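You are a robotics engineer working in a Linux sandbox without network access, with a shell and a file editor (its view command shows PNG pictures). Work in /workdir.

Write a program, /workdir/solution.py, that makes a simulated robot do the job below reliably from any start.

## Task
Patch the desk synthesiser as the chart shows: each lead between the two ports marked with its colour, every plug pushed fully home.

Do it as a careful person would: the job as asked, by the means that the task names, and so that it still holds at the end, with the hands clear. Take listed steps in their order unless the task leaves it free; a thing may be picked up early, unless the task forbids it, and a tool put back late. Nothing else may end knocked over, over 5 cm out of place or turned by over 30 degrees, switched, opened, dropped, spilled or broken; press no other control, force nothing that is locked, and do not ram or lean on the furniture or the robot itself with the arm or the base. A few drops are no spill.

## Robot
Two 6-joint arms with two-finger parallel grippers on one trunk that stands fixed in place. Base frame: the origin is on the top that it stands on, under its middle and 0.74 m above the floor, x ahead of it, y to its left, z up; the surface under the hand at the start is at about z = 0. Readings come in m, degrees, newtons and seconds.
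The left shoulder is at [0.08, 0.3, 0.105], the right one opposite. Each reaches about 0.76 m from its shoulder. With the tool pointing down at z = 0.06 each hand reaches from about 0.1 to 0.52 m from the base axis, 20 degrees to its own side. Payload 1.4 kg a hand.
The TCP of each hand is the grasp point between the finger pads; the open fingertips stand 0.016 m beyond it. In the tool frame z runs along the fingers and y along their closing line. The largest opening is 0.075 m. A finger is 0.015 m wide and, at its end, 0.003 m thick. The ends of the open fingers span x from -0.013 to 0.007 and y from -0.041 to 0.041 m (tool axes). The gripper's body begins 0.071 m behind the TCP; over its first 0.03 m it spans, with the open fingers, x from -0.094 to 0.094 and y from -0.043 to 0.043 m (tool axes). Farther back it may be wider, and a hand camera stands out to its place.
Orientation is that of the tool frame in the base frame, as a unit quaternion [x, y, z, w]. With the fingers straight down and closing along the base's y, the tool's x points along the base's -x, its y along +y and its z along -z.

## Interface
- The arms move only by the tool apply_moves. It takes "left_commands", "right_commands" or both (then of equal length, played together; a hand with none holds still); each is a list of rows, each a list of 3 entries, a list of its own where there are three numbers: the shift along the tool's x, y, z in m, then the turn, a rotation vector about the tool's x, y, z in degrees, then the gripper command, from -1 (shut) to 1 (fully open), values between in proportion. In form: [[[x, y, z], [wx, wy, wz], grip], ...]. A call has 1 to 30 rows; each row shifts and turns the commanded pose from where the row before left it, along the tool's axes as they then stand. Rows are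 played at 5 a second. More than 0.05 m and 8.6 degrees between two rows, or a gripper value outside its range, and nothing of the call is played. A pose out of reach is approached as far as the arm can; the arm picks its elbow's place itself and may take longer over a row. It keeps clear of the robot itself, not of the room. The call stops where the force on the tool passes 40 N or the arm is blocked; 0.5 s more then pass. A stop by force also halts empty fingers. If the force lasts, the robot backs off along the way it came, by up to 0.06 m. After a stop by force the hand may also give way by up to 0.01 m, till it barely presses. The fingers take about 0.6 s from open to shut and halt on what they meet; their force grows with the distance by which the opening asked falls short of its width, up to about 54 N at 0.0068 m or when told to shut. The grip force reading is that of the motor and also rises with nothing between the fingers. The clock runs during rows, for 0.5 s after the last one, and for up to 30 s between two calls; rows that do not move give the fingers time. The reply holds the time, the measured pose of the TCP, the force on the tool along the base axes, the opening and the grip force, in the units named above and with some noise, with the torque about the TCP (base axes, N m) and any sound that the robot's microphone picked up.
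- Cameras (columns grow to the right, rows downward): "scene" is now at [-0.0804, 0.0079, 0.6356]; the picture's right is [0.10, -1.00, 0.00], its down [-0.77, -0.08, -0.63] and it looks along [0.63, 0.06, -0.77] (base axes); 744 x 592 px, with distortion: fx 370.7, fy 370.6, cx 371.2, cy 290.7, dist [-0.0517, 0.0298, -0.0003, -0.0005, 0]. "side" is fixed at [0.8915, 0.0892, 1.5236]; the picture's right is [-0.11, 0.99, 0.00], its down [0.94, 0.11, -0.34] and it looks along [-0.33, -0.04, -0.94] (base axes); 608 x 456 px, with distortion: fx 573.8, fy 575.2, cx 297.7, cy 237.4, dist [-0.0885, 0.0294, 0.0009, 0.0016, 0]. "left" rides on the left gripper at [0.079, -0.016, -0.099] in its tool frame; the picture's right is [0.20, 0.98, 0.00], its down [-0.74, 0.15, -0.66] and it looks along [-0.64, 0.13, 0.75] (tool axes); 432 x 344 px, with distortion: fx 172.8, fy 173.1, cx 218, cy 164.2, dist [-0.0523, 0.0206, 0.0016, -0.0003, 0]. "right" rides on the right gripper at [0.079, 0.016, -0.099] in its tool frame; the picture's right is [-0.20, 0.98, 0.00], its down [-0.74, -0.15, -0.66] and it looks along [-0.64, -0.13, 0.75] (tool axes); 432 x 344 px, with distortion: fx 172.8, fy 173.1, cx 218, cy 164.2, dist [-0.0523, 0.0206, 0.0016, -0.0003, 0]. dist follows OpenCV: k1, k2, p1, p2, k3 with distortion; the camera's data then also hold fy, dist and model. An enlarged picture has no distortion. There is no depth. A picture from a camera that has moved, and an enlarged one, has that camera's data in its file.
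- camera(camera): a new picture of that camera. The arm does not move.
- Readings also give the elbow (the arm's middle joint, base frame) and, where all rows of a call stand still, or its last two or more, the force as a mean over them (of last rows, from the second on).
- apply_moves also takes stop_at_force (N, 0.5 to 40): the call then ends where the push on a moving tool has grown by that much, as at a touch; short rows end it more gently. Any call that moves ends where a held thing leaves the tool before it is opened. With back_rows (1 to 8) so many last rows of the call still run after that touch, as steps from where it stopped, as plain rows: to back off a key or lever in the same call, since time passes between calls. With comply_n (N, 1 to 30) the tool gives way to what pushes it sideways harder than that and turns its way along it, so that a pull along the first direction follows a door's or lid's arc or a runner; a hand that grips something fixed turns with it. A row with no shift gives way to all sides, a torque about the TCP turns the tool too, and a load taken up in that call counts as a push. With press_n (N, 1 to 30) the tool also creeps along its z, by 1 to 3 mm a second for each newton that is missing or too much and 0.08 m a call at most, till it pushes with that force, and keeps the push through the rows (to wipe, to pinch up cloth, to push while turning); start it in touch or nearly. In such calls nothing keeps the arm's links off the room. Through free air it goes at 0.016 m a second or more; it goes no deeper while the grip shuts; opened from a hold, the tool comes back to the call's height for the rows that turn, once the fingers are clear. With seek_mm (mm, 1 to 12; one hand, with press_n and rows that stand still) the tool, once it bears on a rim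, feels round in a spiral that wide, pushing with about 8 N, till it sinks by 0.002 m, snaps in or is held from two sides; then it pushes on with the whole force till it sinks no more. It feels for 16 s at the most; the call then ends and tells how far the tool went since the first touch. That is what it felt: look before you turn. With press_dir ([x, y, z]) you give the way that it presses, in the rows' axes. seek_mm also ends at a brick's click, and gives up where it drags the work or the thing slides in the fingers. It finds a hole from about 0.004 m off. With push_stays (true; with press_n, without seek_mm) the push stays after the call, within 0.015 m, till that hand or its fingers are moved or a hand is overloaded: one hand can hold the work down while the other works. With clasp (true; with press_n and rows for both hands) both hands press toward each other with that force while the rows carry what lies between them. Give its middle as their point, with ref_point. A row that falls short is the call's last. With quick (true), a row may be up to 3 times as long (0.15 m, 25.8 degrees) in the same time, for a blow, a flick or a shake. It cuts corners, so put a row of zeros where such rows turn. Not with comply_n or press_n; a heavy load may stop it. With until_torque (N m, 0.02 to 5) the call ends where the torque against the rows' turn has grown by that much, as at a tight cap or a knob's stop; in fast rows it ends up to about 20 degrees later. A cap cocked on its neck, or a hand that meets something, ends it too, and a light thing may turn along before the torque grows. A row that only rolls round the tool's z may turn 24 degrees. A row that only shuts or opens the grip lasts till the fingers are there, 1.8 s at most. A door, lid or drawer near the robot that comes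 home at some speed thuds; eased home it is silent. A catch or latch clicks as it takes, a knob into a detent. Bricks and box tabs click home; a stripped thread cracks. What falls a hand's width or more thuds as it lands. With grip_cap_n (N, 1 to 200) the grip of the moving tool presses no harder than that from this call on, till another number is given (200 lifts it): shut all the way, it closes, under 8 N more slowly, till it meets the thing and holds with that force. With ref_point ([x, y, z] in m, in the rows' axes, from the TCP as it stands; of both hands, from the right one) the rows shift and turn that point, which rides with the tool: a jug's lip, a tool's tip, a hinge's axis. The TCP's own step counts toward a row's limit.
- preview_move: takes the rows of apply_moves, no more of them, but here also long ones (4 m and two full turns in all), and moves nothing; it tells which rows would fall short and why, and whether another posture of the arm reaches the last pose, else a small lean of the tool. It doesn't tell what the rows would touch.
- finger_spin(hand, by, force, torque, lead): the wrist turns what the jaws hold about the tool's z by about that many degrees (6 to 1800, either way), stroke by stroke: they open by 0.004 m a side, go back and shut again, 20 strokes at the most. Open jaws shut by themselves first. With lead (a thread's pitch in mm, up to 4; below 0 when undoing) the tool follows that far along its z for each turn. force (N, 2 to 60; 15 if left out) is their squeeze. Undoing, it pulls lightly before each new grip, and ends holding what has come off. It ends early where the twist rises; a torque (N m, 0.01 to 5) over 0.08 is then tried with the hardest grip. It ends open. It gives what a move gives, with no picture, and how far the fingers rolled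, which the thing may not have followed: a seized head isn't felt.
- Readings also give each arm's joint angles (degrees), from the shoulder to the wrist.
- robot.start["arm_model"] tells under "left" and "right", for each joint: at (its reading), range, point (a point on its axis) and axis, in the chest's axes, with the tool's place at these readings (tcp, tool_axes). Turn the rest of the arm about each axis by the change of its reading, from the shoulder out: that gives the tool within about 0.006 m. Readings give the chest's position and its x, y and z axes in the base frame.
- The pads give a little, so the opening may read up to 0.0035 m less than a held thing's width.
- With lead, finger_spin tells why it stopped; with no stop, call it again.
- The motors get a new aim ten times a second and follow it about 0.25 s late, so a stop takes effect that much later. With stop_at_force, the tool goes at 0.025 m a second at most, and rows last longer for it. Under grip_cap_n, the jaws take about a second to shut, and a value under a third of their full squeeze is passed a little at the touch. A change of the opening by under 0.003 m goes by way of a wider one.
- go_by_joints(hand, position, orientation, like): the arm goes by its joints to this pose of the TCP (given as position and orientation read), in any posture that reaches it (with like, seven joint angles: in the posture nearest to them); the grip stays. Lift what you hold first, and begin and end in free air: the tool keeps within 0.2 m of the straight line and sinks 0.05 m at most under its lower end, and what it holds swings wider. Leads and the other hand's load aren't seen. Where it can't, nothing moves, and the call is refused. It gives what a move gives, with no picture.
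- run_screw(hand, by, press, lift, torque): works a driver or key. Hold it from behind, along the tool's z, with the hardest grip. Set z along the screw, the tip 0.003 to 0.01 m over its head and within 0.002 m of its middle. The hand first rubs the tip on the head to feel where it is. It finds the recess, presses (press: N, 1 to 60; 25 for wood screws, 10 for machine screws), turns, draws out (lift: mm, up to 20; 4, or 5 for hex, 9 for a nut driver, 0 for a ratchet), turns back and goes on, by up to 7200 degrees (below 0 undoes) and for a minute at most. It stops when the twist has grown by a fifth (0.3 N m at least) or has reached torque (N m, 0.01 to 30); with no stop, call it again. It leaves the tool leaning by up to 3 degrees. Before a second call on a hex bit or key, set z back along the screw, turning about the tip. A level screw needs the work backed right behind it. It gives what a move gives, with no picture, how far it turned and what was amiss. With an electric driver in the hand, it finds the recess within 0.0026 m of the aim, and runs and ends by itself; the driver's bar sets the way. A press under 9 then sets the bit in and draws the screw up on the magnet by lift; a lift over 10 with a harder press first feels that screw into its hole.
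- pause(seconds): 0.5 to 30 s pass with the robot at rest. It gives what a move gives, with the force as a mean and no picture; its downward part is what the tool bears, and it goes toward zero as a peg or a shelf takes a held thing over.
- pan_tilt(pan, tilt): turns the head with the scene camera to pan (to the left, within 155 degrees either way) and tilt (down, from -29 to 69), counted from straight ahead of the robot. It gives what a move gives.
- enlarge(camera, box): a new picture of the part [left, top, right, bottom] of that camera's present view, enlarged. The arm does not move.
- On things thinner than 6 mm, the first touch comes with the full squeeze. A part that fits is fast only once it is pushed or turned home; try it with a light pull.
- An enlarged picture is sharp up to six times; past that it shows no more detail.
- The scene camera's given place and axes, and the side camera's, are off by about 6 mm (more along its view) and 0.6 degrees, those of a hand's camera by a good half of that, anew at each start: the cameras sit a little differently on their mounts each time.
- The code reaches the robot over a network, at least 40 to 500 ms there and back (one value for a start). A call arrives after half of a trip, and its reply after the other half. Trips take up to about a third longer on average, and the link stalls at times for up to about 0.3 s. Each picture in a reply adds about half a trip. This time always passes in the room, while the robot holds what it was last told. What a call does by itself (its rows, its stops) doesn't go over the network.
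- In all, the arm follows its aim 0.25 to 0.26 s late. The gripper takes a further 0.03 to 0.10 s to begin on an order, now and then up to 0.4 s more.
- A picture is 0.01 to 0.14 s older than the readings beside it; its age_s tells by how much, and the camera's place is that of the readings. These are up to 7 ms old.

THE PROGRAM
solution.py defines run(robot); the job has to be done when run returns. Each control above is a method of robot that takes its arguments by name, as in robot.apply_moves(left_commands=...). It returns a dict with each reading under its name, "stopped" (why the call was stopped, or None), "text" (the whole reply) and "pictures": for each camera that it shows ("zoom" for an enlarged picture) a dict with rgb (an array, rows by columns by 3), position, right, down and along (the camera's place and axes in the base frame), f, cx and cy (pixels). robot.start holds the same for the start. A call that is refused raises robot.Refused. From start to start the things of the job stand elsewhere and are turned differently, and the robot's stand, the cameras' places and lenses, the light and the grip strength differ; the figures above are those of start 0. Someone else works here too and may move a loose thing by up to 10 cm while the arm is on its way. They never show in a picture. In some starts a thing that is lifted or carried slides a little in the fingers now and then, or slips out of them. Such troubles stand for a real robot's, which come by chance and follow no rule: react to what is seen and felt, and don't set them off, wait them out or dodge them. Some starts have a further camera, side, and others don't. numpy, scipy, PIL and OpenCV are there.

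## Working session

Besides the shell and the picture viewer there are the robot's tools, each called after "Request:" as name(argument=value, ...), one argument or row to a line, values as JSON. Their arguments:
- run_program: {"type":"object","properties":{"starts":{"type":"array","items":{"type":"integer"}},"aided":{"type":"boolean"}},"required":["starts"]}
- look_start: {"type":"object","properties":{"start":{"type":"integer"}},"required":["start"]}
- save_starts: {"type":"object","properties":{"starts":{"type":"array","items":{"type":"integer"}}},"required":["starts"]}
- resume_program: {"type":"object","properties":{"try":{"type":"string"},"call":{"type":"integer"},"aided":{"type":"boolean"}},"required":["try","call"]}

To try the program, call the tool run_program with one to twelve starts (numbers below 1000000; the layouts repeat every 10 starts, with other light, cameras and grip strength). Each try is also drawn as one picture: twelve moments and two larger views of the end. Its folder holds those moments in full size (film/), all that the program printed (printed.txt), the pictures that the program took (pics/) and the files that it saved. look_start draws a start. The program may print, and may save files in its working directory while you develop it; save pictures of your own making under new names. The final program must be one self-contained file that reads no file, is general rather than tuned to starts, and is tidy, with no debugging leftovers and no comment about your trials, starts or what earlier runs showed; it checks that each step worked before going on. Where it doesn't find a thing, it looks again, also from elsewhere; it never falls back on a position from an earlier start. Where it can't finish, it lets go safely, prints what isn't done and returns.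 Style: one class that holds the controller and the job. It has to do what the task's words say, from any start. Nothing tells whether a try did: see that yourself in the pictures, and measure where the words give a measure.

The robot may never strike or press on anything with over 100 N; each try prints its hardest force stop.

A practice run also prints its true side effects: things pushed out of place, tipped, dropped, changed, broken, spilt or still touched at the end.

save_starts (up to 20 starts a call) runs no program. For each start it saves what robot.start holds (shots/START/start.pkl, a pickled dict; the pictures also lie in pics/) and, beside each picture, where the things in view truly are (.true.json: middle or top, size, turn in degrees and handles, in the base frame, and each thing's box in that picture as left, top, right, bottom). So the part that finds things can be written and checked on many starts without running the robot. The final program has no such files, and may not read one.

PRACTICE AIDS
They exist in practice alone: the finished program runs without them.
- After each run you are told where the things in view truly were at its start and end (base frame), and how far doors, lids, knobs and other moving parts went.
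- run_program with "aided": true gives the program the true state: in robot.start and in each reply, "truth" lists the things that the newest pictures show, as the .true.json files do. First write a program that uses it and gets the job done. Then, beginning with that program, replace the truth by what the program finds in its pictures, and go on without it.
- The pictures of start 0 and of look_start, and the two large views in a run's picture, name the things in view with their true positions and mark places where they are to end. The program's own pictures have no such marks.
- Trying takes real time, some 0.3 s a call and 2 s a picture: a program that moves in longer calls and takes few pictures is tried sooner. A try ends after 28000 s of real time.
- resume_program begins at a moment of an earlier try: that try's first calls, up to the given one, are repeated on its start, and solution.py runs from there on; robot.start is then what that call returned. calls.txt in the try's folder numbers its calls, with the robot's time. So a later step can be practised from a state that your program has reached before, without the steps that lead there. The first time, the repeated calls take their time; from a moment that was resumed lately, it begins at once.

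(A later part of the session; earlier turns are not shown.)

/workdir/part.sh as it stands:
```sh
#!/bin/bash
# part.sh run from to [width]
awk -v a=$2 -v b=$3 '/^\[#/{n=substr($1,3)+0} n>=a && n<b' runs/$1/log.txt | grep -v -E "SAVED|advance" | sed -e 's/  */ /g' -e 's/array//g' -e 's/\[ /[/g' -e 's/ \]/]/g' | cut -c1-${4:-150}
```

View /workdir/runs/038_start82/film.png

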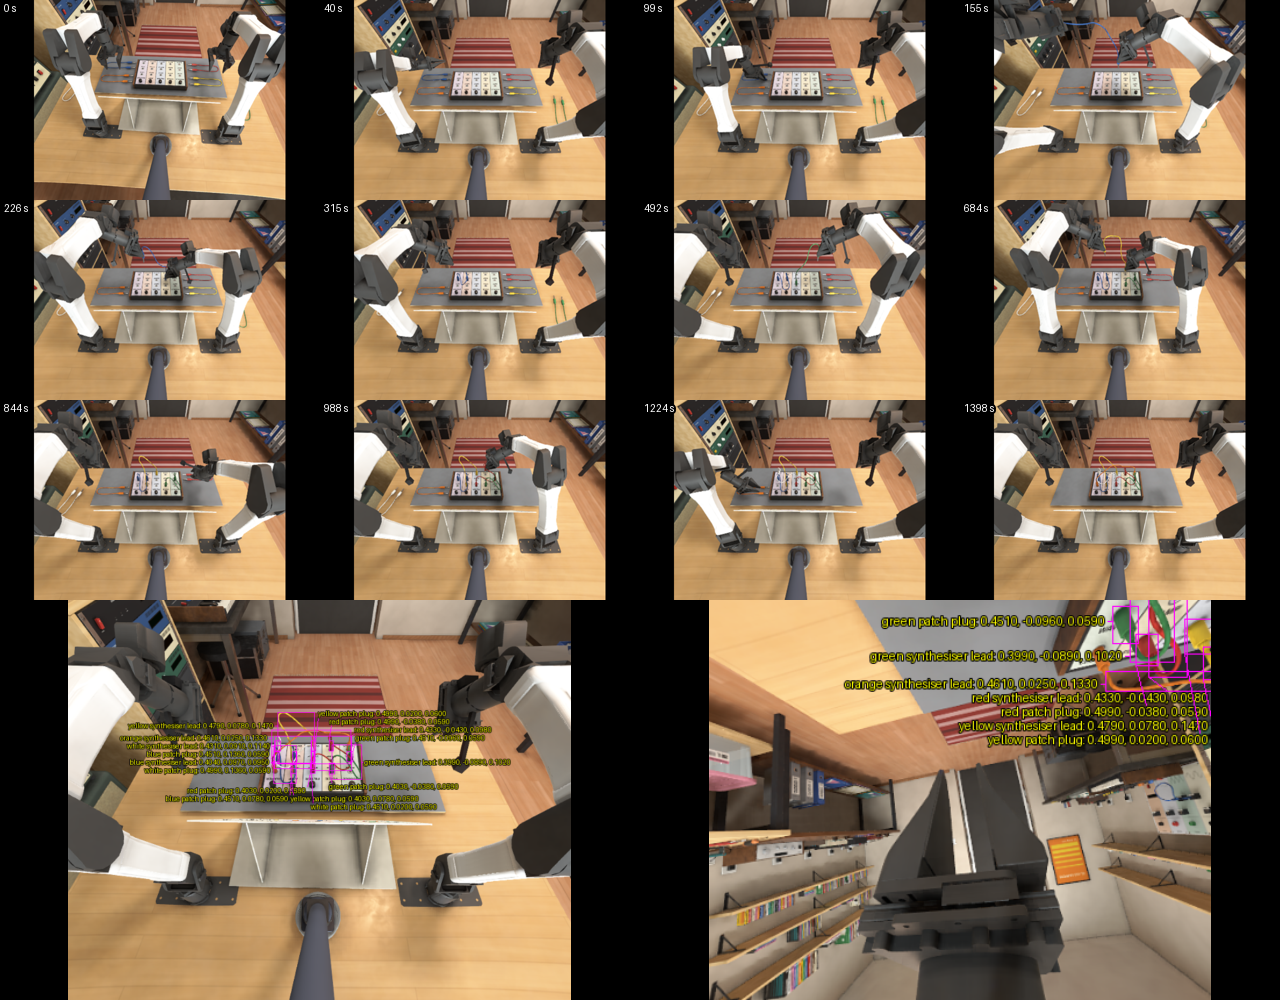

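```bash
cd /workdir && ./part.sh 038_start84 658 795 200 | grep -v -e 'reg ' -e steer | sed -E 's/dr \[[^]]*\]//' | head -70
```

```text
[#658 t931 r1757] take red@[0.5057 -0.182 0.016] ax [-0. 1. 0.] port None
 plan red@[0.5057 -0.182 0.016] ax [-0. 1. 0.] port None goal 5 -> right slant 53 angle 0 cost 2.9
 travel 659 right [-7. 39. 66. 76. 39. 85.] span 0.000 open 0.0265
 refit [660, 661] c [0.5056 -0.1861 0.016] ax [-0. 1. -0.] tilt 90  sc 0.69 0.65 [([0.494, -0.192, 0.016], 90)]
 plan red@[0.5056 -0.1821 0.016] ax [-0. 1. -0.] port None goal 5 -> right slant 53 angle 0 cost 2.9
 glide 662 r z 43 lag [0.2 0.4 1. -0.7 0.5 0.2] F [-2.4, -0.6, 2.3] free
 fingers 667 (0,) 0.0127 51.9
[#667 t952 r1771] lift right
 glide 668 r z 69 lag [0. -0.7 -0.5 -0.3 0.1 -0.2] F [-0.2, 0.0, -2.3] held
[#668 t954 r1775] hang right [0.385 0.0254 0.25]
[#671 t972 r1805] catch left red@[0.5537 -0.1816 0.016] ax [-0. 1. 0.] port None [0.385 0.0254 0.25]
 travel 672 left [0. -2. 70. 87. -69. 85.] span 0.000 open 0.0707
 seek [674, 675] False [26. 63. 5.] [0.15 -0.4 -0.91] [([0.367, 0.029, 0.257], 4)]
 travel 676 left [2. -11. 75. 87. -73. 85.] span 0.000 open 0.0707
 seek [678, 679] True [6. 17. 1.] [-0. -0. -1.] [([0.391, 0.045, 0.257], 4)]
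 glide 680 l z 266 lag [0. 0.4 -1.6 0.6 0.7 0.4] F [-4.3, 1.8, -2.7] free
 hanging [681, 682] None
 hanging [684, 685] c [0.3956 0.0481 0.2504] ax [-0. -0.02 -1.] tilt 1  sc 0.20 0.78 [([0.384, 0.039, 0.256], 3)] off [10. 37. 2.]
 hanging [687, 688] c [0.3886 0.053 0.2634] ax [0.03 -0.01 -1.] tilt 2  sc 0.25 0.66 [([0.387, 0.055, 0.256], 3)] off [-1. 32. 8.]
 hanging [690, 691] c [0.3892 0.0445 0.2613] ax [0.02 -0.03 -1.] tilt 2  sc 0.33 0.65 [([0.391, 0.042, 0.256], 4)] off [-0. 40. 7.]
 hanging [693, 694] c [0.4017 0.0386 0.2515] ax [0.07 -0.03 -1.] tilt 4  sc 0.15 0.64 [([0.376, 0.047, 0.256], 1)] off [15. 46. 1.]
 hanging [696, 697] None
 hanging [699, 700] c [0.3931 0.0463 0.2551] ax [0.02 -0.03 -1.] tilt 2  sc 0.35 0.76 [([0.389, 0.041, 0.256], 4)] off [2. 38. 0.]
 hanging [702, 703] c [0.3981 0.0385 0.2547] ax [0.06 -0.03 -1.] tilt 4  sc 0.24 0.66 [([0.375, 0.056, 0.256], 1)] off [10. 46. 2.]
 hanging [705, 706] c [0.3868 0.0524 0.2646] ax [0.03 -0.01 -1.] tilt 2  sc 0.27 0.62 [([0.388, 0.055, 0.256], 3)] off [-3. 32. 10.]
 hanging [708, 709] c [0.3868 0.0561 0.2644] ax [0.05 -0.01 -1.] tilt 3  sc 0.25 0.65 [([0.385, 0.058, 0.256], 3)] off [-2. 28. 11.]
 hanging [711, 712] c [0.3964 0.0638 0.2449] ax [0.05 0.03 -1.] tilt 3  sc 0.17 0.55 [([0.374, 0.052, 0.255], 1)] off [9. 21. -7.]
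 hanging [714, 715] c [0.3932 0.0647 0.2519] ax [0.06 0.04 -1.] tilt 4  sc 0.29 0.58 [([0.376, 0.057, 0.256], 2)] off [4. 20. -1.]
 hanging [718, 719] None
 hanging [721, 722] c [0.3863 0.0523 0.2639] ax [0.09 0.01 -1.] tilt 5  sc 0.21 0.62 [([0.387, 0.056, 0.256], 3)] off [-8. 11. 10.]
 hanging [724, 725] c [0.3862 0.0477 0.2645] ax [0.07 -0.02 -1.] tilt 4  sc 0.31 0.60 [([0.391, 0.05, 0.256], 4)] off [-9. 15. 10.]
 hanging [728, 729] c [0.3896 0.0494 0.2613] ax [0.03 -0.03 -1.] tilt 2  sc 0.53 0.61 [([0.391, 0.045, 0.256], 4)] off [4. -5. -3.]
 glide 732 l z 266 lag [-0. -1.1 0.2 -1.6 -0.4 -1.6] F [-0.8, -1.5, -1.6] free
[#732 t1135 r2083] SETBACK the hanging red plug does not keep still
[#733 t1135 r2085] let_go left
 fingers 734 (np.float64(0.0456),) 0.0456 0.0
 travel 735 left [0. -12. 82. 70. 0. 0.] span 0.000 open 0.0456
[#736 t1141 r2098] hang right [0.385 0.0254 0.25]
[#736 t1141 r2098] catch left red@[0.388 0.0493 0.2555] ax [0.03 -0.03 -1.] port None [0.385 0.0254 0.25]
 travel 737 left [0. -2. 70. 87. -69. 85.] span 0.000 open 0.0704
 seek [739, 740] True [12. 35. 1.] [-0. -0. -1.] [([0.378, 0.049, 0.256], 1)]
 glide 741 l z 267 lag [-0.1 0.4 -1.3 0.3 0.8 -0.2] F [-5.4, -0.9, -4.7] free
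 hanging [742, 743] c [0.3852 0.0527 0.2655] ax [0.06 -0.01 -1.] tilt 3  sc 0.27 0.63 [([0.388, 0.054, 0.256], 4)] off [-10. 53. 11.]
 hanging [745, 746] c [0.3851 0.0471 0.2653] ax [0.06 -0.02 -1.] tilt 4  sc 0.34 0.63 [([0.391, 0.049, 0.256], 4)] off [-11. 57. 11.]
 hanging [748, 749] c [0.3972 0.0581 0.2546] ax [0.09 -0.02 -1.] tilt 5  sc 0.24 0.59 [([0.374, 0.051, 0.256], 1)] off [5. 46. 3.]
 hanging [751, 752] c [0.3958 0.0698 0.2558] ax [0.08 -0.04 -1.] tilt 5  sc 0.20 0.60 [([0.38, 0.043, 0.256], 2)] off [1. 35. 3.]
 hanging [754, 755] c [0.3986 0.0706 0.2529] ax [0.1 -0.03 -0.99] tilt 6  sc 0.23 0.51 [([0.374, 0.05, 0.256], 1)] off [3. 34. -2.]
 hanging [757, 758] c [0.3953 0.0694 0.256] ax [0.09 -0.04 -0.99] tilt 6  sc 0.21 0.61 [([0.377, 0.046, 0.256], 1)] off [2. 34. 4.]
 glide 759 l z 270 lag [-0.4 0.2 -1. -0.1 1.1 -0.6] F [-2.8, 0.0, -2.9] free
 hanging [761, 762] None
 hanging [764, 765] c [0.3989 0.0714 0.2524] ax [0.11 -0.04 -0.99] tilt 6  sc 0.23 0.60 [([0.375, 0.05, 0.256], 1)] off [1. -4. -5.]
 hanging [768, 769] None
 hanging [771, 772] None
 hanging [774, 775] None
 hanging [777, 778] None
 hanging [780, 781] None
 hanging [783, 784] None
 hanging [786, 787] None
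 hanging [789, 790] None
 glide 792 l z 261 lag [0.4 -0.7 0. 0.2 -0.7 0.7] F [3.5, 2.9, 3.2] free
[#792 t1275 r2345] SETBACK the hanging red plug does not keep still
[#793 t1275 r2347] let_go left
 fingers 794 (np.float64(0.0454),) 0.0454 0.1
 travel 795 left [0. -12. 82. 70. 0. 0.] span 0.000 open 0.0454
```

```bash
cd /workdir && ./part.sh 038_start82 686 720 190 | grep -v -e 'reg ' -e steer | head -40; cat pc.py | head -20
```

```text
 crowding [4.4 7. 2.7 4.2 2.4 0. 0. 0.7 4.2 5.1 7.2 4.3 2.5 6.5 2.7]
[#687 t830 r1786] survey red
 ray 691 red c [0.4864 -0.192 0.0311] ax [0.57 0.56 -0.59] tilt 54 dr [0. -0. 0.] sc 0.66 0.71 [([0.494, -0.192, 0.016], 90)]
 ray 692 red c [0.5341 -0.1928 0.0304] ax [0.61 0.55 -0.57] tilt 55 dr [-0. -0. 0.] sc 0.66 0.65 [([0.542, -0.192, 0.016], 90)]
 plan red@[0.4887 -0.1897 0.0287] ax [0.57 0.56 -0.59] port None goal 5 -> right slant 33 angle 44 cost 10.4
 plan red@[0.4887 -0.1897 0.0287] ax [0.57 0.56 -0.59] port None goal 5 -> right slant 33 angle 44 cost 10.4
 plan red@[0.5366 -0.1906 0.0281] ax [0.61 0.55 -0.57] port None goal 6 -> left slant 33 angle -53 cost inf
[#692 t830 r1794] take red@[0.4887 -0.1897 0.0287] ax [0.57 0.56 -0.59] port None
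 plan red@[0.4887 -0.1897 0.0287] ax [0.57 0.56 -0.59] port None goal 5 -> right slant 33 angle 44 cost 10.4
 travel 693 right [12. 2. 110. 32. -6. 111.] span 0.000 open 0.0266
 refit [694, 695] c [0.5006 -0.1979 0.0186] ax [0.27 0.48 -0.83] tilt 33 dr [-0.4 2.8 -1.1] sc 0.40 0.56 [([0.494, -0.192, 0.016], 90)]
 plan red@[0.5016 -0.1959 0.0153] ax [0.27 0.48 -0.83] port None goal 6 -> left slant 33 angle -90 cost inf
[#695 t840 r1801] SETBACK a red plug lies where no hand can take it
[#696 t840 r1802] let_go left
 fingers 697 (np.float64(0.024),) 0.0237 0.1
[#698 t842 r1803] let_go right
 fingers 699 (np.float64(0.0266),) 0.0266 0.0
 glide 700 r z 128 lag [0.1 -0.5 -0.7 0.3 -0.1 0.2] F [-2.4, -0.9, -3.3] free
[#700 t846 r1805] rise right
 glide 701 r z 155 lag [0.1 -0.2 -1.2 0.6 -0.2 0.1] F [-0.4, -0.8, -2.4] free
 glide 703 r z 193 lag [0.1 -0.4 -0.4 0. -0.2 0.2] F [-2.2, -1.6, -3.0] free
 glide 705 r z 234 lag [0.1 0.5 -0.4 0.2 -0.2 0.3] F [0.3, -0.8, -0.5] free
 glide 707 r z 277 lag [0.2 0.7 -0.9 0.7 -0.1 0.2] F [-3.8, -1.8, -4.3] free
 glide 709 r z 311 lag [0.4 -0.2 -1. 0.8 -0.4 0.6] F [1.6, -1.0, -1.2] free
 travel 710 right [0. -12. 82. 70. 0. 0.] span 0.000 open 0.0266
 crowding [4.4 7. 2.7 4.2 2.4 0. 0. 0.7 4.2 5.1 7.2 4.3 2.5 6.5 2.7]
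[#712 t856 r1818] survey red
 ray 716 red c [0.4864 -0.192 0.0311] ax [0.57 0.57 -0.59] tilt 54 dr [-0. -0. 0.] sc 0.66 0.71 [([0.494, -0.192, 0.016], 90)]
 ray 717 red c [0.5489 -0.1943 0.016] ax [0.01 1. 0.] tilt 90 dr [-0. -0. -0.] sc 0.66 0.64 [([0.542, -0.192, 0.016], 90)]
 plan red@[0.4887 -0.1897 0.0287] ax [0.57 0.57 -0.59] port None goal 5 -> right slant 33 angle 44 cost 10.4
 plan red@[0.4887 -0.1897 0.0287] ax [0.57 0.57 -0.59] port None goal 5 -> right slant 33 angle 44 cost 10.4
 plan red@[0.5489 -0.1903 0.016] ax [0.01 1. 0.] port None goal 5 -> right slant 53 angle 8 cost 3.9
[#717 t856 r1826] take red@[0.5489 -0.1903 0.016] ax [0.01 1. 0.] port None
 plan red@[0.5489 -0.1903 0.016] ax [0.01 1. 0.] port None goal 5 -> right slant 53 angle 8 cost 3.9
 travel 718 right [-4. 45. 55. 74. 35. 84.] span 0.000 open 0.0266
 refit [719, 720] c [0.5491 -0.1943 0.016] ax [0.02 1. -0.] tilt 90 dr [0.9 -0. -1.1] sc 0.71 0.56 [([0.542, -0.192, 0.016], 90)]
 plan red@[0.5491 -0.1903 0.016] ax [0.02 1. -0.] port None goal 5 -> right slant 53 angle 8 cost 3.9
 glide 721 r z 43 lag [-0.1 0.7 0.2 -0.2 0.5 0.4] F [-3.1, 1.4, 1.3] free
 fingers 726 (0,) 0.0129 51.7
"""pc.py cols WxH run:call,call,... or run:from-to : the program's own pictures by call number"""
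import sys,glob,tools,cv2,re
cols,size=sys.argv[1:3]; size=tuple(map(int,size.split('x'))); ims=[]
for a in sys.argv[3:]:
    run,keys=a.split(':')
    calls=[int(l.split()[0]) for l in open(f'runs/{run}/calls.txt') if 'enlarge' in l]
    fs=sorted(glob.glob(f'runs/{run}/pics/*zoom.png'),key=lambda f:int(f.split('/')[-1].split('_')[0]))
    m=dict(zip(calls[::-1],fs[::-1]))
    for k in keys.split(','):
        lo,hi=(map(int,k.split('-')) if '-' in k else (int(k),int(k)))
        for c in range(lo,hi+1):
            if c in m:
                im=cv2.resize(cv2.imread(m[c]),size,interpolation=3); cv2.putText(im,run.split('start')[-1]+':%d'%c,(2,13),0,.5,(0,255,255)); ims.append(im)
tools.mont(ims,'tmp/o.png',int(cols))
```

```bash
cd /workdir && S=250 python3 show.py 6 038_start84:684-760 && sed -n 75,250p src/d_plugs.py
```

```text
        On the desk, only its darkness tells a shaft from a white cable.
        """
        inner, outer, station = self.edge_samples(view, colour, points, axes, gap)
        scores = self.edge_strength(colour, inner, outer, station)
        if not COLOURS[colour] and points[..., 2].mean() < ALOFT:
            layers = self.layers(view, colour, 0.001 * view.f / norm(points - view.frame[:3, 3]).mean())
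            light = sample(view, layers, points[..., None, :] + station[:, None] * axes[..., None, :])[..., :3].min(-1)
            darker = ramp(light[..., BODY_SIDES].max(-1, keepdims=True) - light, 0.05, 0.17)
            scores *= np.where(station > 0, 0.2 + 0.8 * darker, 1)
        return scores

    def hanging_scores(self, view, colour, points, axis, gap):
        """How well supposed plugs stand out from any background: even in colour, with both sides showing."""
        inner, outer, station = self.edge_samples(view, colour, points, axis, gap)
        edges = self.edge_strength(colour, inner, outer, station)
        scores = 0.3 + edges[..., SHOULDER.start:].mean(-1)
        for part in (BODY_SIDES, SHAFT_SIDES):
            sides = inner[..., part, :3].reshape(points.shape[:-1] + (-1, 2, 3))
            even = 1 / (1 + (norm(sides - np.median(sides, -3, keepdims=True)) / 0.08) ** 2)
            scores = scores * np.sqrt((edges[..., part].reshape(even.shape) * even).prod(-1)).mean(-1)
        return scores

    def held_scores(self, view, colour, points, axes):
        """How well supposed plugs show by what stands out of the fingers: an even shaft, its tip and its shoulder."""
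        inner, outer, _ = self.edge_samples(view, colour, points, axes, 0.0011)
        edges = 1 - 1 / (1 + (norm((inner - outer)[..., :3]) / 0.06) ** 2)
        coloured = edges * (inner[..., 3] if COLOURS[colour] else 0.5 + 0.5 * inner[..., 3])
        metal = edges - 0.8 * coloured if COLOURS[colour] else edges
        shaft = inner[:, SHAFT_SIDES, :3].reshape(len(points), -1, 2, 3)
        sides = metal[:, SHAFT_SIDES].reshape(shaft.shape[:3]) / (1 + (norm(shaft - np.median(shaft, 1)[:, None]) / 0.1) ** 2)
        tip = edges[:, TIP] / (1 + (norm(inner[:, TIP, :3] - shaft[:, -1:].mean(2)) / 0.15) ** 2)
        return sides.prod(2).mean(1) * (1 + tip.mean(1) + coloured[:, SHOULDER].mean(1)) / 2 + 0.3 * coloured[:, BODY_SIDES].mean(1)

    def scatter_fit(self, views, colour, place, spread):
        """The plug pose that fits best among those that place makes of parameters round zero."""
        tries = self.random.normal(size=(700, len(spread))) * spread
        for gap, width in ((0.0022, 0.35), (0.0016, 0.18), (0.001, 0.08), (0.0007, 0)):
            points, axes = place(tries)
            scores = sum(self.plug_scores(view, colour, points, axes, gap).mean(-1) for view in views)
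            best = tries[np.argsort(-scores)[:12]]
            tries = np.r_[best, np.repeat(best, 25, 0) + self.random.normal(size=(300, len(spread))) * spread * width]
        return points[scores.argmax()], axes[scores.argmax()]

    def edge_fit(self, views, colour, point, axis, ties=(), drift=np.zeros(3), slack=0.0005, reach=0.0012):
        """Fits a plug to the edges near its outline; returns point, axis, drift and scores.

        A tie (station, normal, offset, tolerance) keeps a point of the axis near a plane.
        The drift, about as large as slack, is how far off a hand's camera sees the plug.
        """
        def seen_at(view):
            return point + drift * (view.camera in HANDS)

        offsets = np.arange(-34, 35) * 0.0001
        shown = [~self.hidden(view, self.outline(seen_at(view), axis, view.frame[:3, 3])[0]) for view in views]
        for width in np.r_[np.geomspace(reach, 0.00025, 9), 0.00025]:
            rows = [np.eye(9)[6:] / slack, np.eye(9)[:6] / np.repeat([0.003, 0.1, 1], 3), [np.r_[0 * X, axis, 0 * X] * 1e4]]
            sides = [-drift / slack, np.zeros(7)]
            for station, normal, offset, tolerance in ties:
                rows.append([np.r_[normal, station * normal, 0 * X] / tolerance])
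                sides.append([(offset - (point + station * axis) @ normal) / tolerance])
            for view, seen in zip(views, shown):
                places, outward, station = self.outline(seen_at(view), axis, view.frame[:3, 3])
                pixel = norm(point - view.frame[:3, 3]) / view.f
                lag = 2 * int(np.clip(round(1.2 * pixel / 0.0001), 3, 10))
                profile = sample(view, self.layers(view, colour, 0.7),
                                 places[:, None] + outward[:, None] * offsets[:, None])
                middles = offsets[lag // 2:-lag // 2]
                contrast = norm(profile[:, :-lag, :3] - profile[:, lag:, :3])
                weight = self.edge_strength(colour, profile[:, :-lag], profile[:, lag:], station[:, None]) ** 2
                weight *= np.exp(-0.5 * (middles / max(width, pixel)) ** 2)
                shift = (weight * contrast) @ middles / ((weight * contrast).sum(1) + 1e-9)
                trust = np.sqrt(weight.max(1)) * seen / (0.0002 + 0.5 * pixel)
                rows.append(np.c_[outward, station[:, None] * outward, outward * (view.camera in HANDS)] * trust[:, None])
                sides.append(1.3 * shift * trust)
            change = np.linalg.lstsq(np.concatenate(rows), np.concatenate(sides), rcond=None)[0]
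            point, axis, drift = point + change[:3], unit(axis + change[3:6]), drift + change[6:]
        scores = np.array([self.plug_scores(view, colour, seen_at(view), axis, 0.0007) for view in views]) * shown
        body, shaft = (scores[:, part].sum() / max(np.array(shown)[:, part].sum(), 8)
                       for part in (station < 0, station > 0))
        return SimpleNamespace(point=point, axis=axis, drift=drift, body=body, shaft=shaft, score=body ** 0.6 * shaft ** 0.4)

    def ground(self, points):
        """The height of the desk, the mat or the panel under the points."""
        on_mat = box_distance(into(self.mat, points)[..., :2], [-0.18, -0.405], [0.163, 0.405]) < 0
        on_panel = box_distance(into(self.synth, points)[..., :2], [-0.128, -0.16], [0.08, 0.16]) < 0
        return np.where(on_panel, PANEL_Z, MAT_Z * on_mat)

    def blobs(self, view, colour, middle, reach):
        """Where things of the colour and as thick as a plug's body would rest on the desk."""
        offsets = np.arange(-reach, reach, 0.001)
        points = grid(offsets, offsets, [0])[:, :, 0] + middle
        layers = sample(view, self.layers(view, colour, 0.7), points)
        likeness = layers[..., 3] * (1 if COLOURS[colour] else 2 * layers[..., :3].min(-1) ** 2)
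        thick, wide = (cv2.morphologyEx(likeness, cv2.MORPH_OPEN, cv2.getStructuringElement(cv2.MORPH_ELLIPSE, (k, k)))
                       for k in (9, 29))
        strength = cv2.GaussianBlur(thick - wide, (0, 0), 6)
        peaks = (strength == cv2.dilate(strength, np.ones((15, 15)))) & (strength > 0.08)
        eye = view.frame[:3, 3]
        rays = (points[peaks] - eye)[:, None]
        sight = eye + rays * (np.arange(0.07, 0.0065, -0.001)[:, None] - eye[2]) / rays[..., 2:]
        resting = sight[np.arange(len(rays)), np.argmax(sight[..., 2] < self.ground(sight) + BODY_RADIUS + 0.0005, 1)]
        able = (into(self.mat, resting)[:, 0] < 0.17) & (self.chart_distance(resting) > 0.02)
        if not COLOURS[colour]:
            able &= resting[:, 2] < 0.03
        return resting[able & ~self.hidden(view, resting)]

    def likely_plugs(self, view, colour, middle, reach):
        """For each blob, the plug lying or leaning there whose outline shows best."""
        tries = grid([-0.005, 0, 0.005], [-0.002, 0.002], [0], HEADINGS[::2], [0, 0.6]).reshape(-1, 5)
        guesses = []
        for resting in self.blobs(view, colour, middle, reach):
            scores = self.plug_scores(view, colour, *self.leaning(view, resting, tries), 0.0025).mean(-1)
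            guesses.append(SimpleNamespace(camera=view.camera, resting=resting, score=scores.max()))
        return guesses

    @staticmethod
    def leaning(view, resting, tries):
        """Plugs seen at a resting place, from shifts along, across and up, heading and dip."""
        along, across, up, heading, dip = tries.T
        level, ray = turn(Z, heading), view.frame[:3, 3] - resting
        axes = (level @ turn(Y, dip))[..., 0]
        rise = np.maximum(0.044 * abs(np.sin(dip)) - 0.005, 0) + np.maximum(up, 0)
        return (resting + (along + BODY / 2)[:, None] * axes + across[:, None] * level[..., 1]
                + rise[:, None] * ray / ray[2]), axes

    def spot_plugs(self, colour, guesses, found):
        """Takes a close look at the best guesses and adds the loose plugs that show, up to two."""
        for guess in sorted(guesses, key=lambda guess: -guess.score)[:5]:
            eye = self.camera_frame(guess.camera)[:3, 3]
            if len(found) == 2 or guess.score < 0.25:
                break
            if any(line_distance(self.middle(each), eye, guess.resting) < 0.014 for each in found):
                continue
            fit = self.fit_on_ray(self.look(guess.camera, guess.resting, 0.065), colour, guess.resting)
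            if min(fit.score, fit.body) > 0.42 and all(norm(self.middle(fit) - self.middle(each)) > 0.012 for each in found):
                found.append(fit)

    def fit_on_ray(self, view, colour, resting):
        """Fits a plug whose body shows in the view as if it rested at this place."""
        tries = grid(np.linspace(-0.009, 0.009, 5), [-0.003, 0, 0.003], [0], HEADINGS[::2], [0, 0.5, 1]).reshape(-1, 5)
        scores = self.plug_scores(view, colour, *self.leaning(view, resting, tries), 0.002).mean(-1)
        flat, fits = tries[:, 4] == 0, []
        ahead = np.cos(tries[:, 3] - tries[np.argmax(scores * flat), 3]) > 0
        for group, dip in ((flat & ahead, 0.1), (flat & ~ahead, 0.1), (~flat, 0.3)):
            best = tries[np.argmax(scores * group)]
            start = self.scatter_fit([view], colour, lambda change: self.leaning(view, resting, best + change),
                                     np.array([0.003, 0.002, 0.012, 0.15, dip]))
            fits.append(self.rested([view], colour, self.edge_fit([view], colour, *start)))
        return max(fits, key=lambda fit: fit.score)

    def rested(self, views, colour, fit, slack=0.0005):
        """Refits a loose plug as resting on what is under it: flat, unless a tilt fits clearly better."""
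        stations = np.array([SHAFT - 0.001, 0, -BODY])
        points = fit.point + stations[:, None] * fit.axis
        rest = self.ground(points) + norm(fit.axis[:2]) * np.array([SHAFT_RADIUS, BODY_RADIUS, BODY_RADIUS])
        lowest = np.argmin(points[:, 2] - rest)
        if abs(points[lowest, 2] - rest[lowest]) > 0.015:
            return fit
        tilted = self.edge_fit(views, colour, fit.point, fit.axis, [(stations[lowest], Z, rest[lowest], 0.001)], fit.drift, slack)
        rays, height = points - views[0].frame[:3, 3], self.ground(self.middle(fit)) + BODY_RADIUS
        points = points + rays * (height - points[:, 2:]) / rays[:, 2:]
        flat = self.edge_fit(views, colour, points[1], unit(points[0] - points[2]),
                             [(station, Z, height, 0.00005) for station in (0, -BODY)], fit.drift, slack)
        return flat if flat.score > 0.93 * tilted.score else tilted

    @staticmethod
    def middle(plug):
        return plug.point - plug.axis * BODY / 2
```

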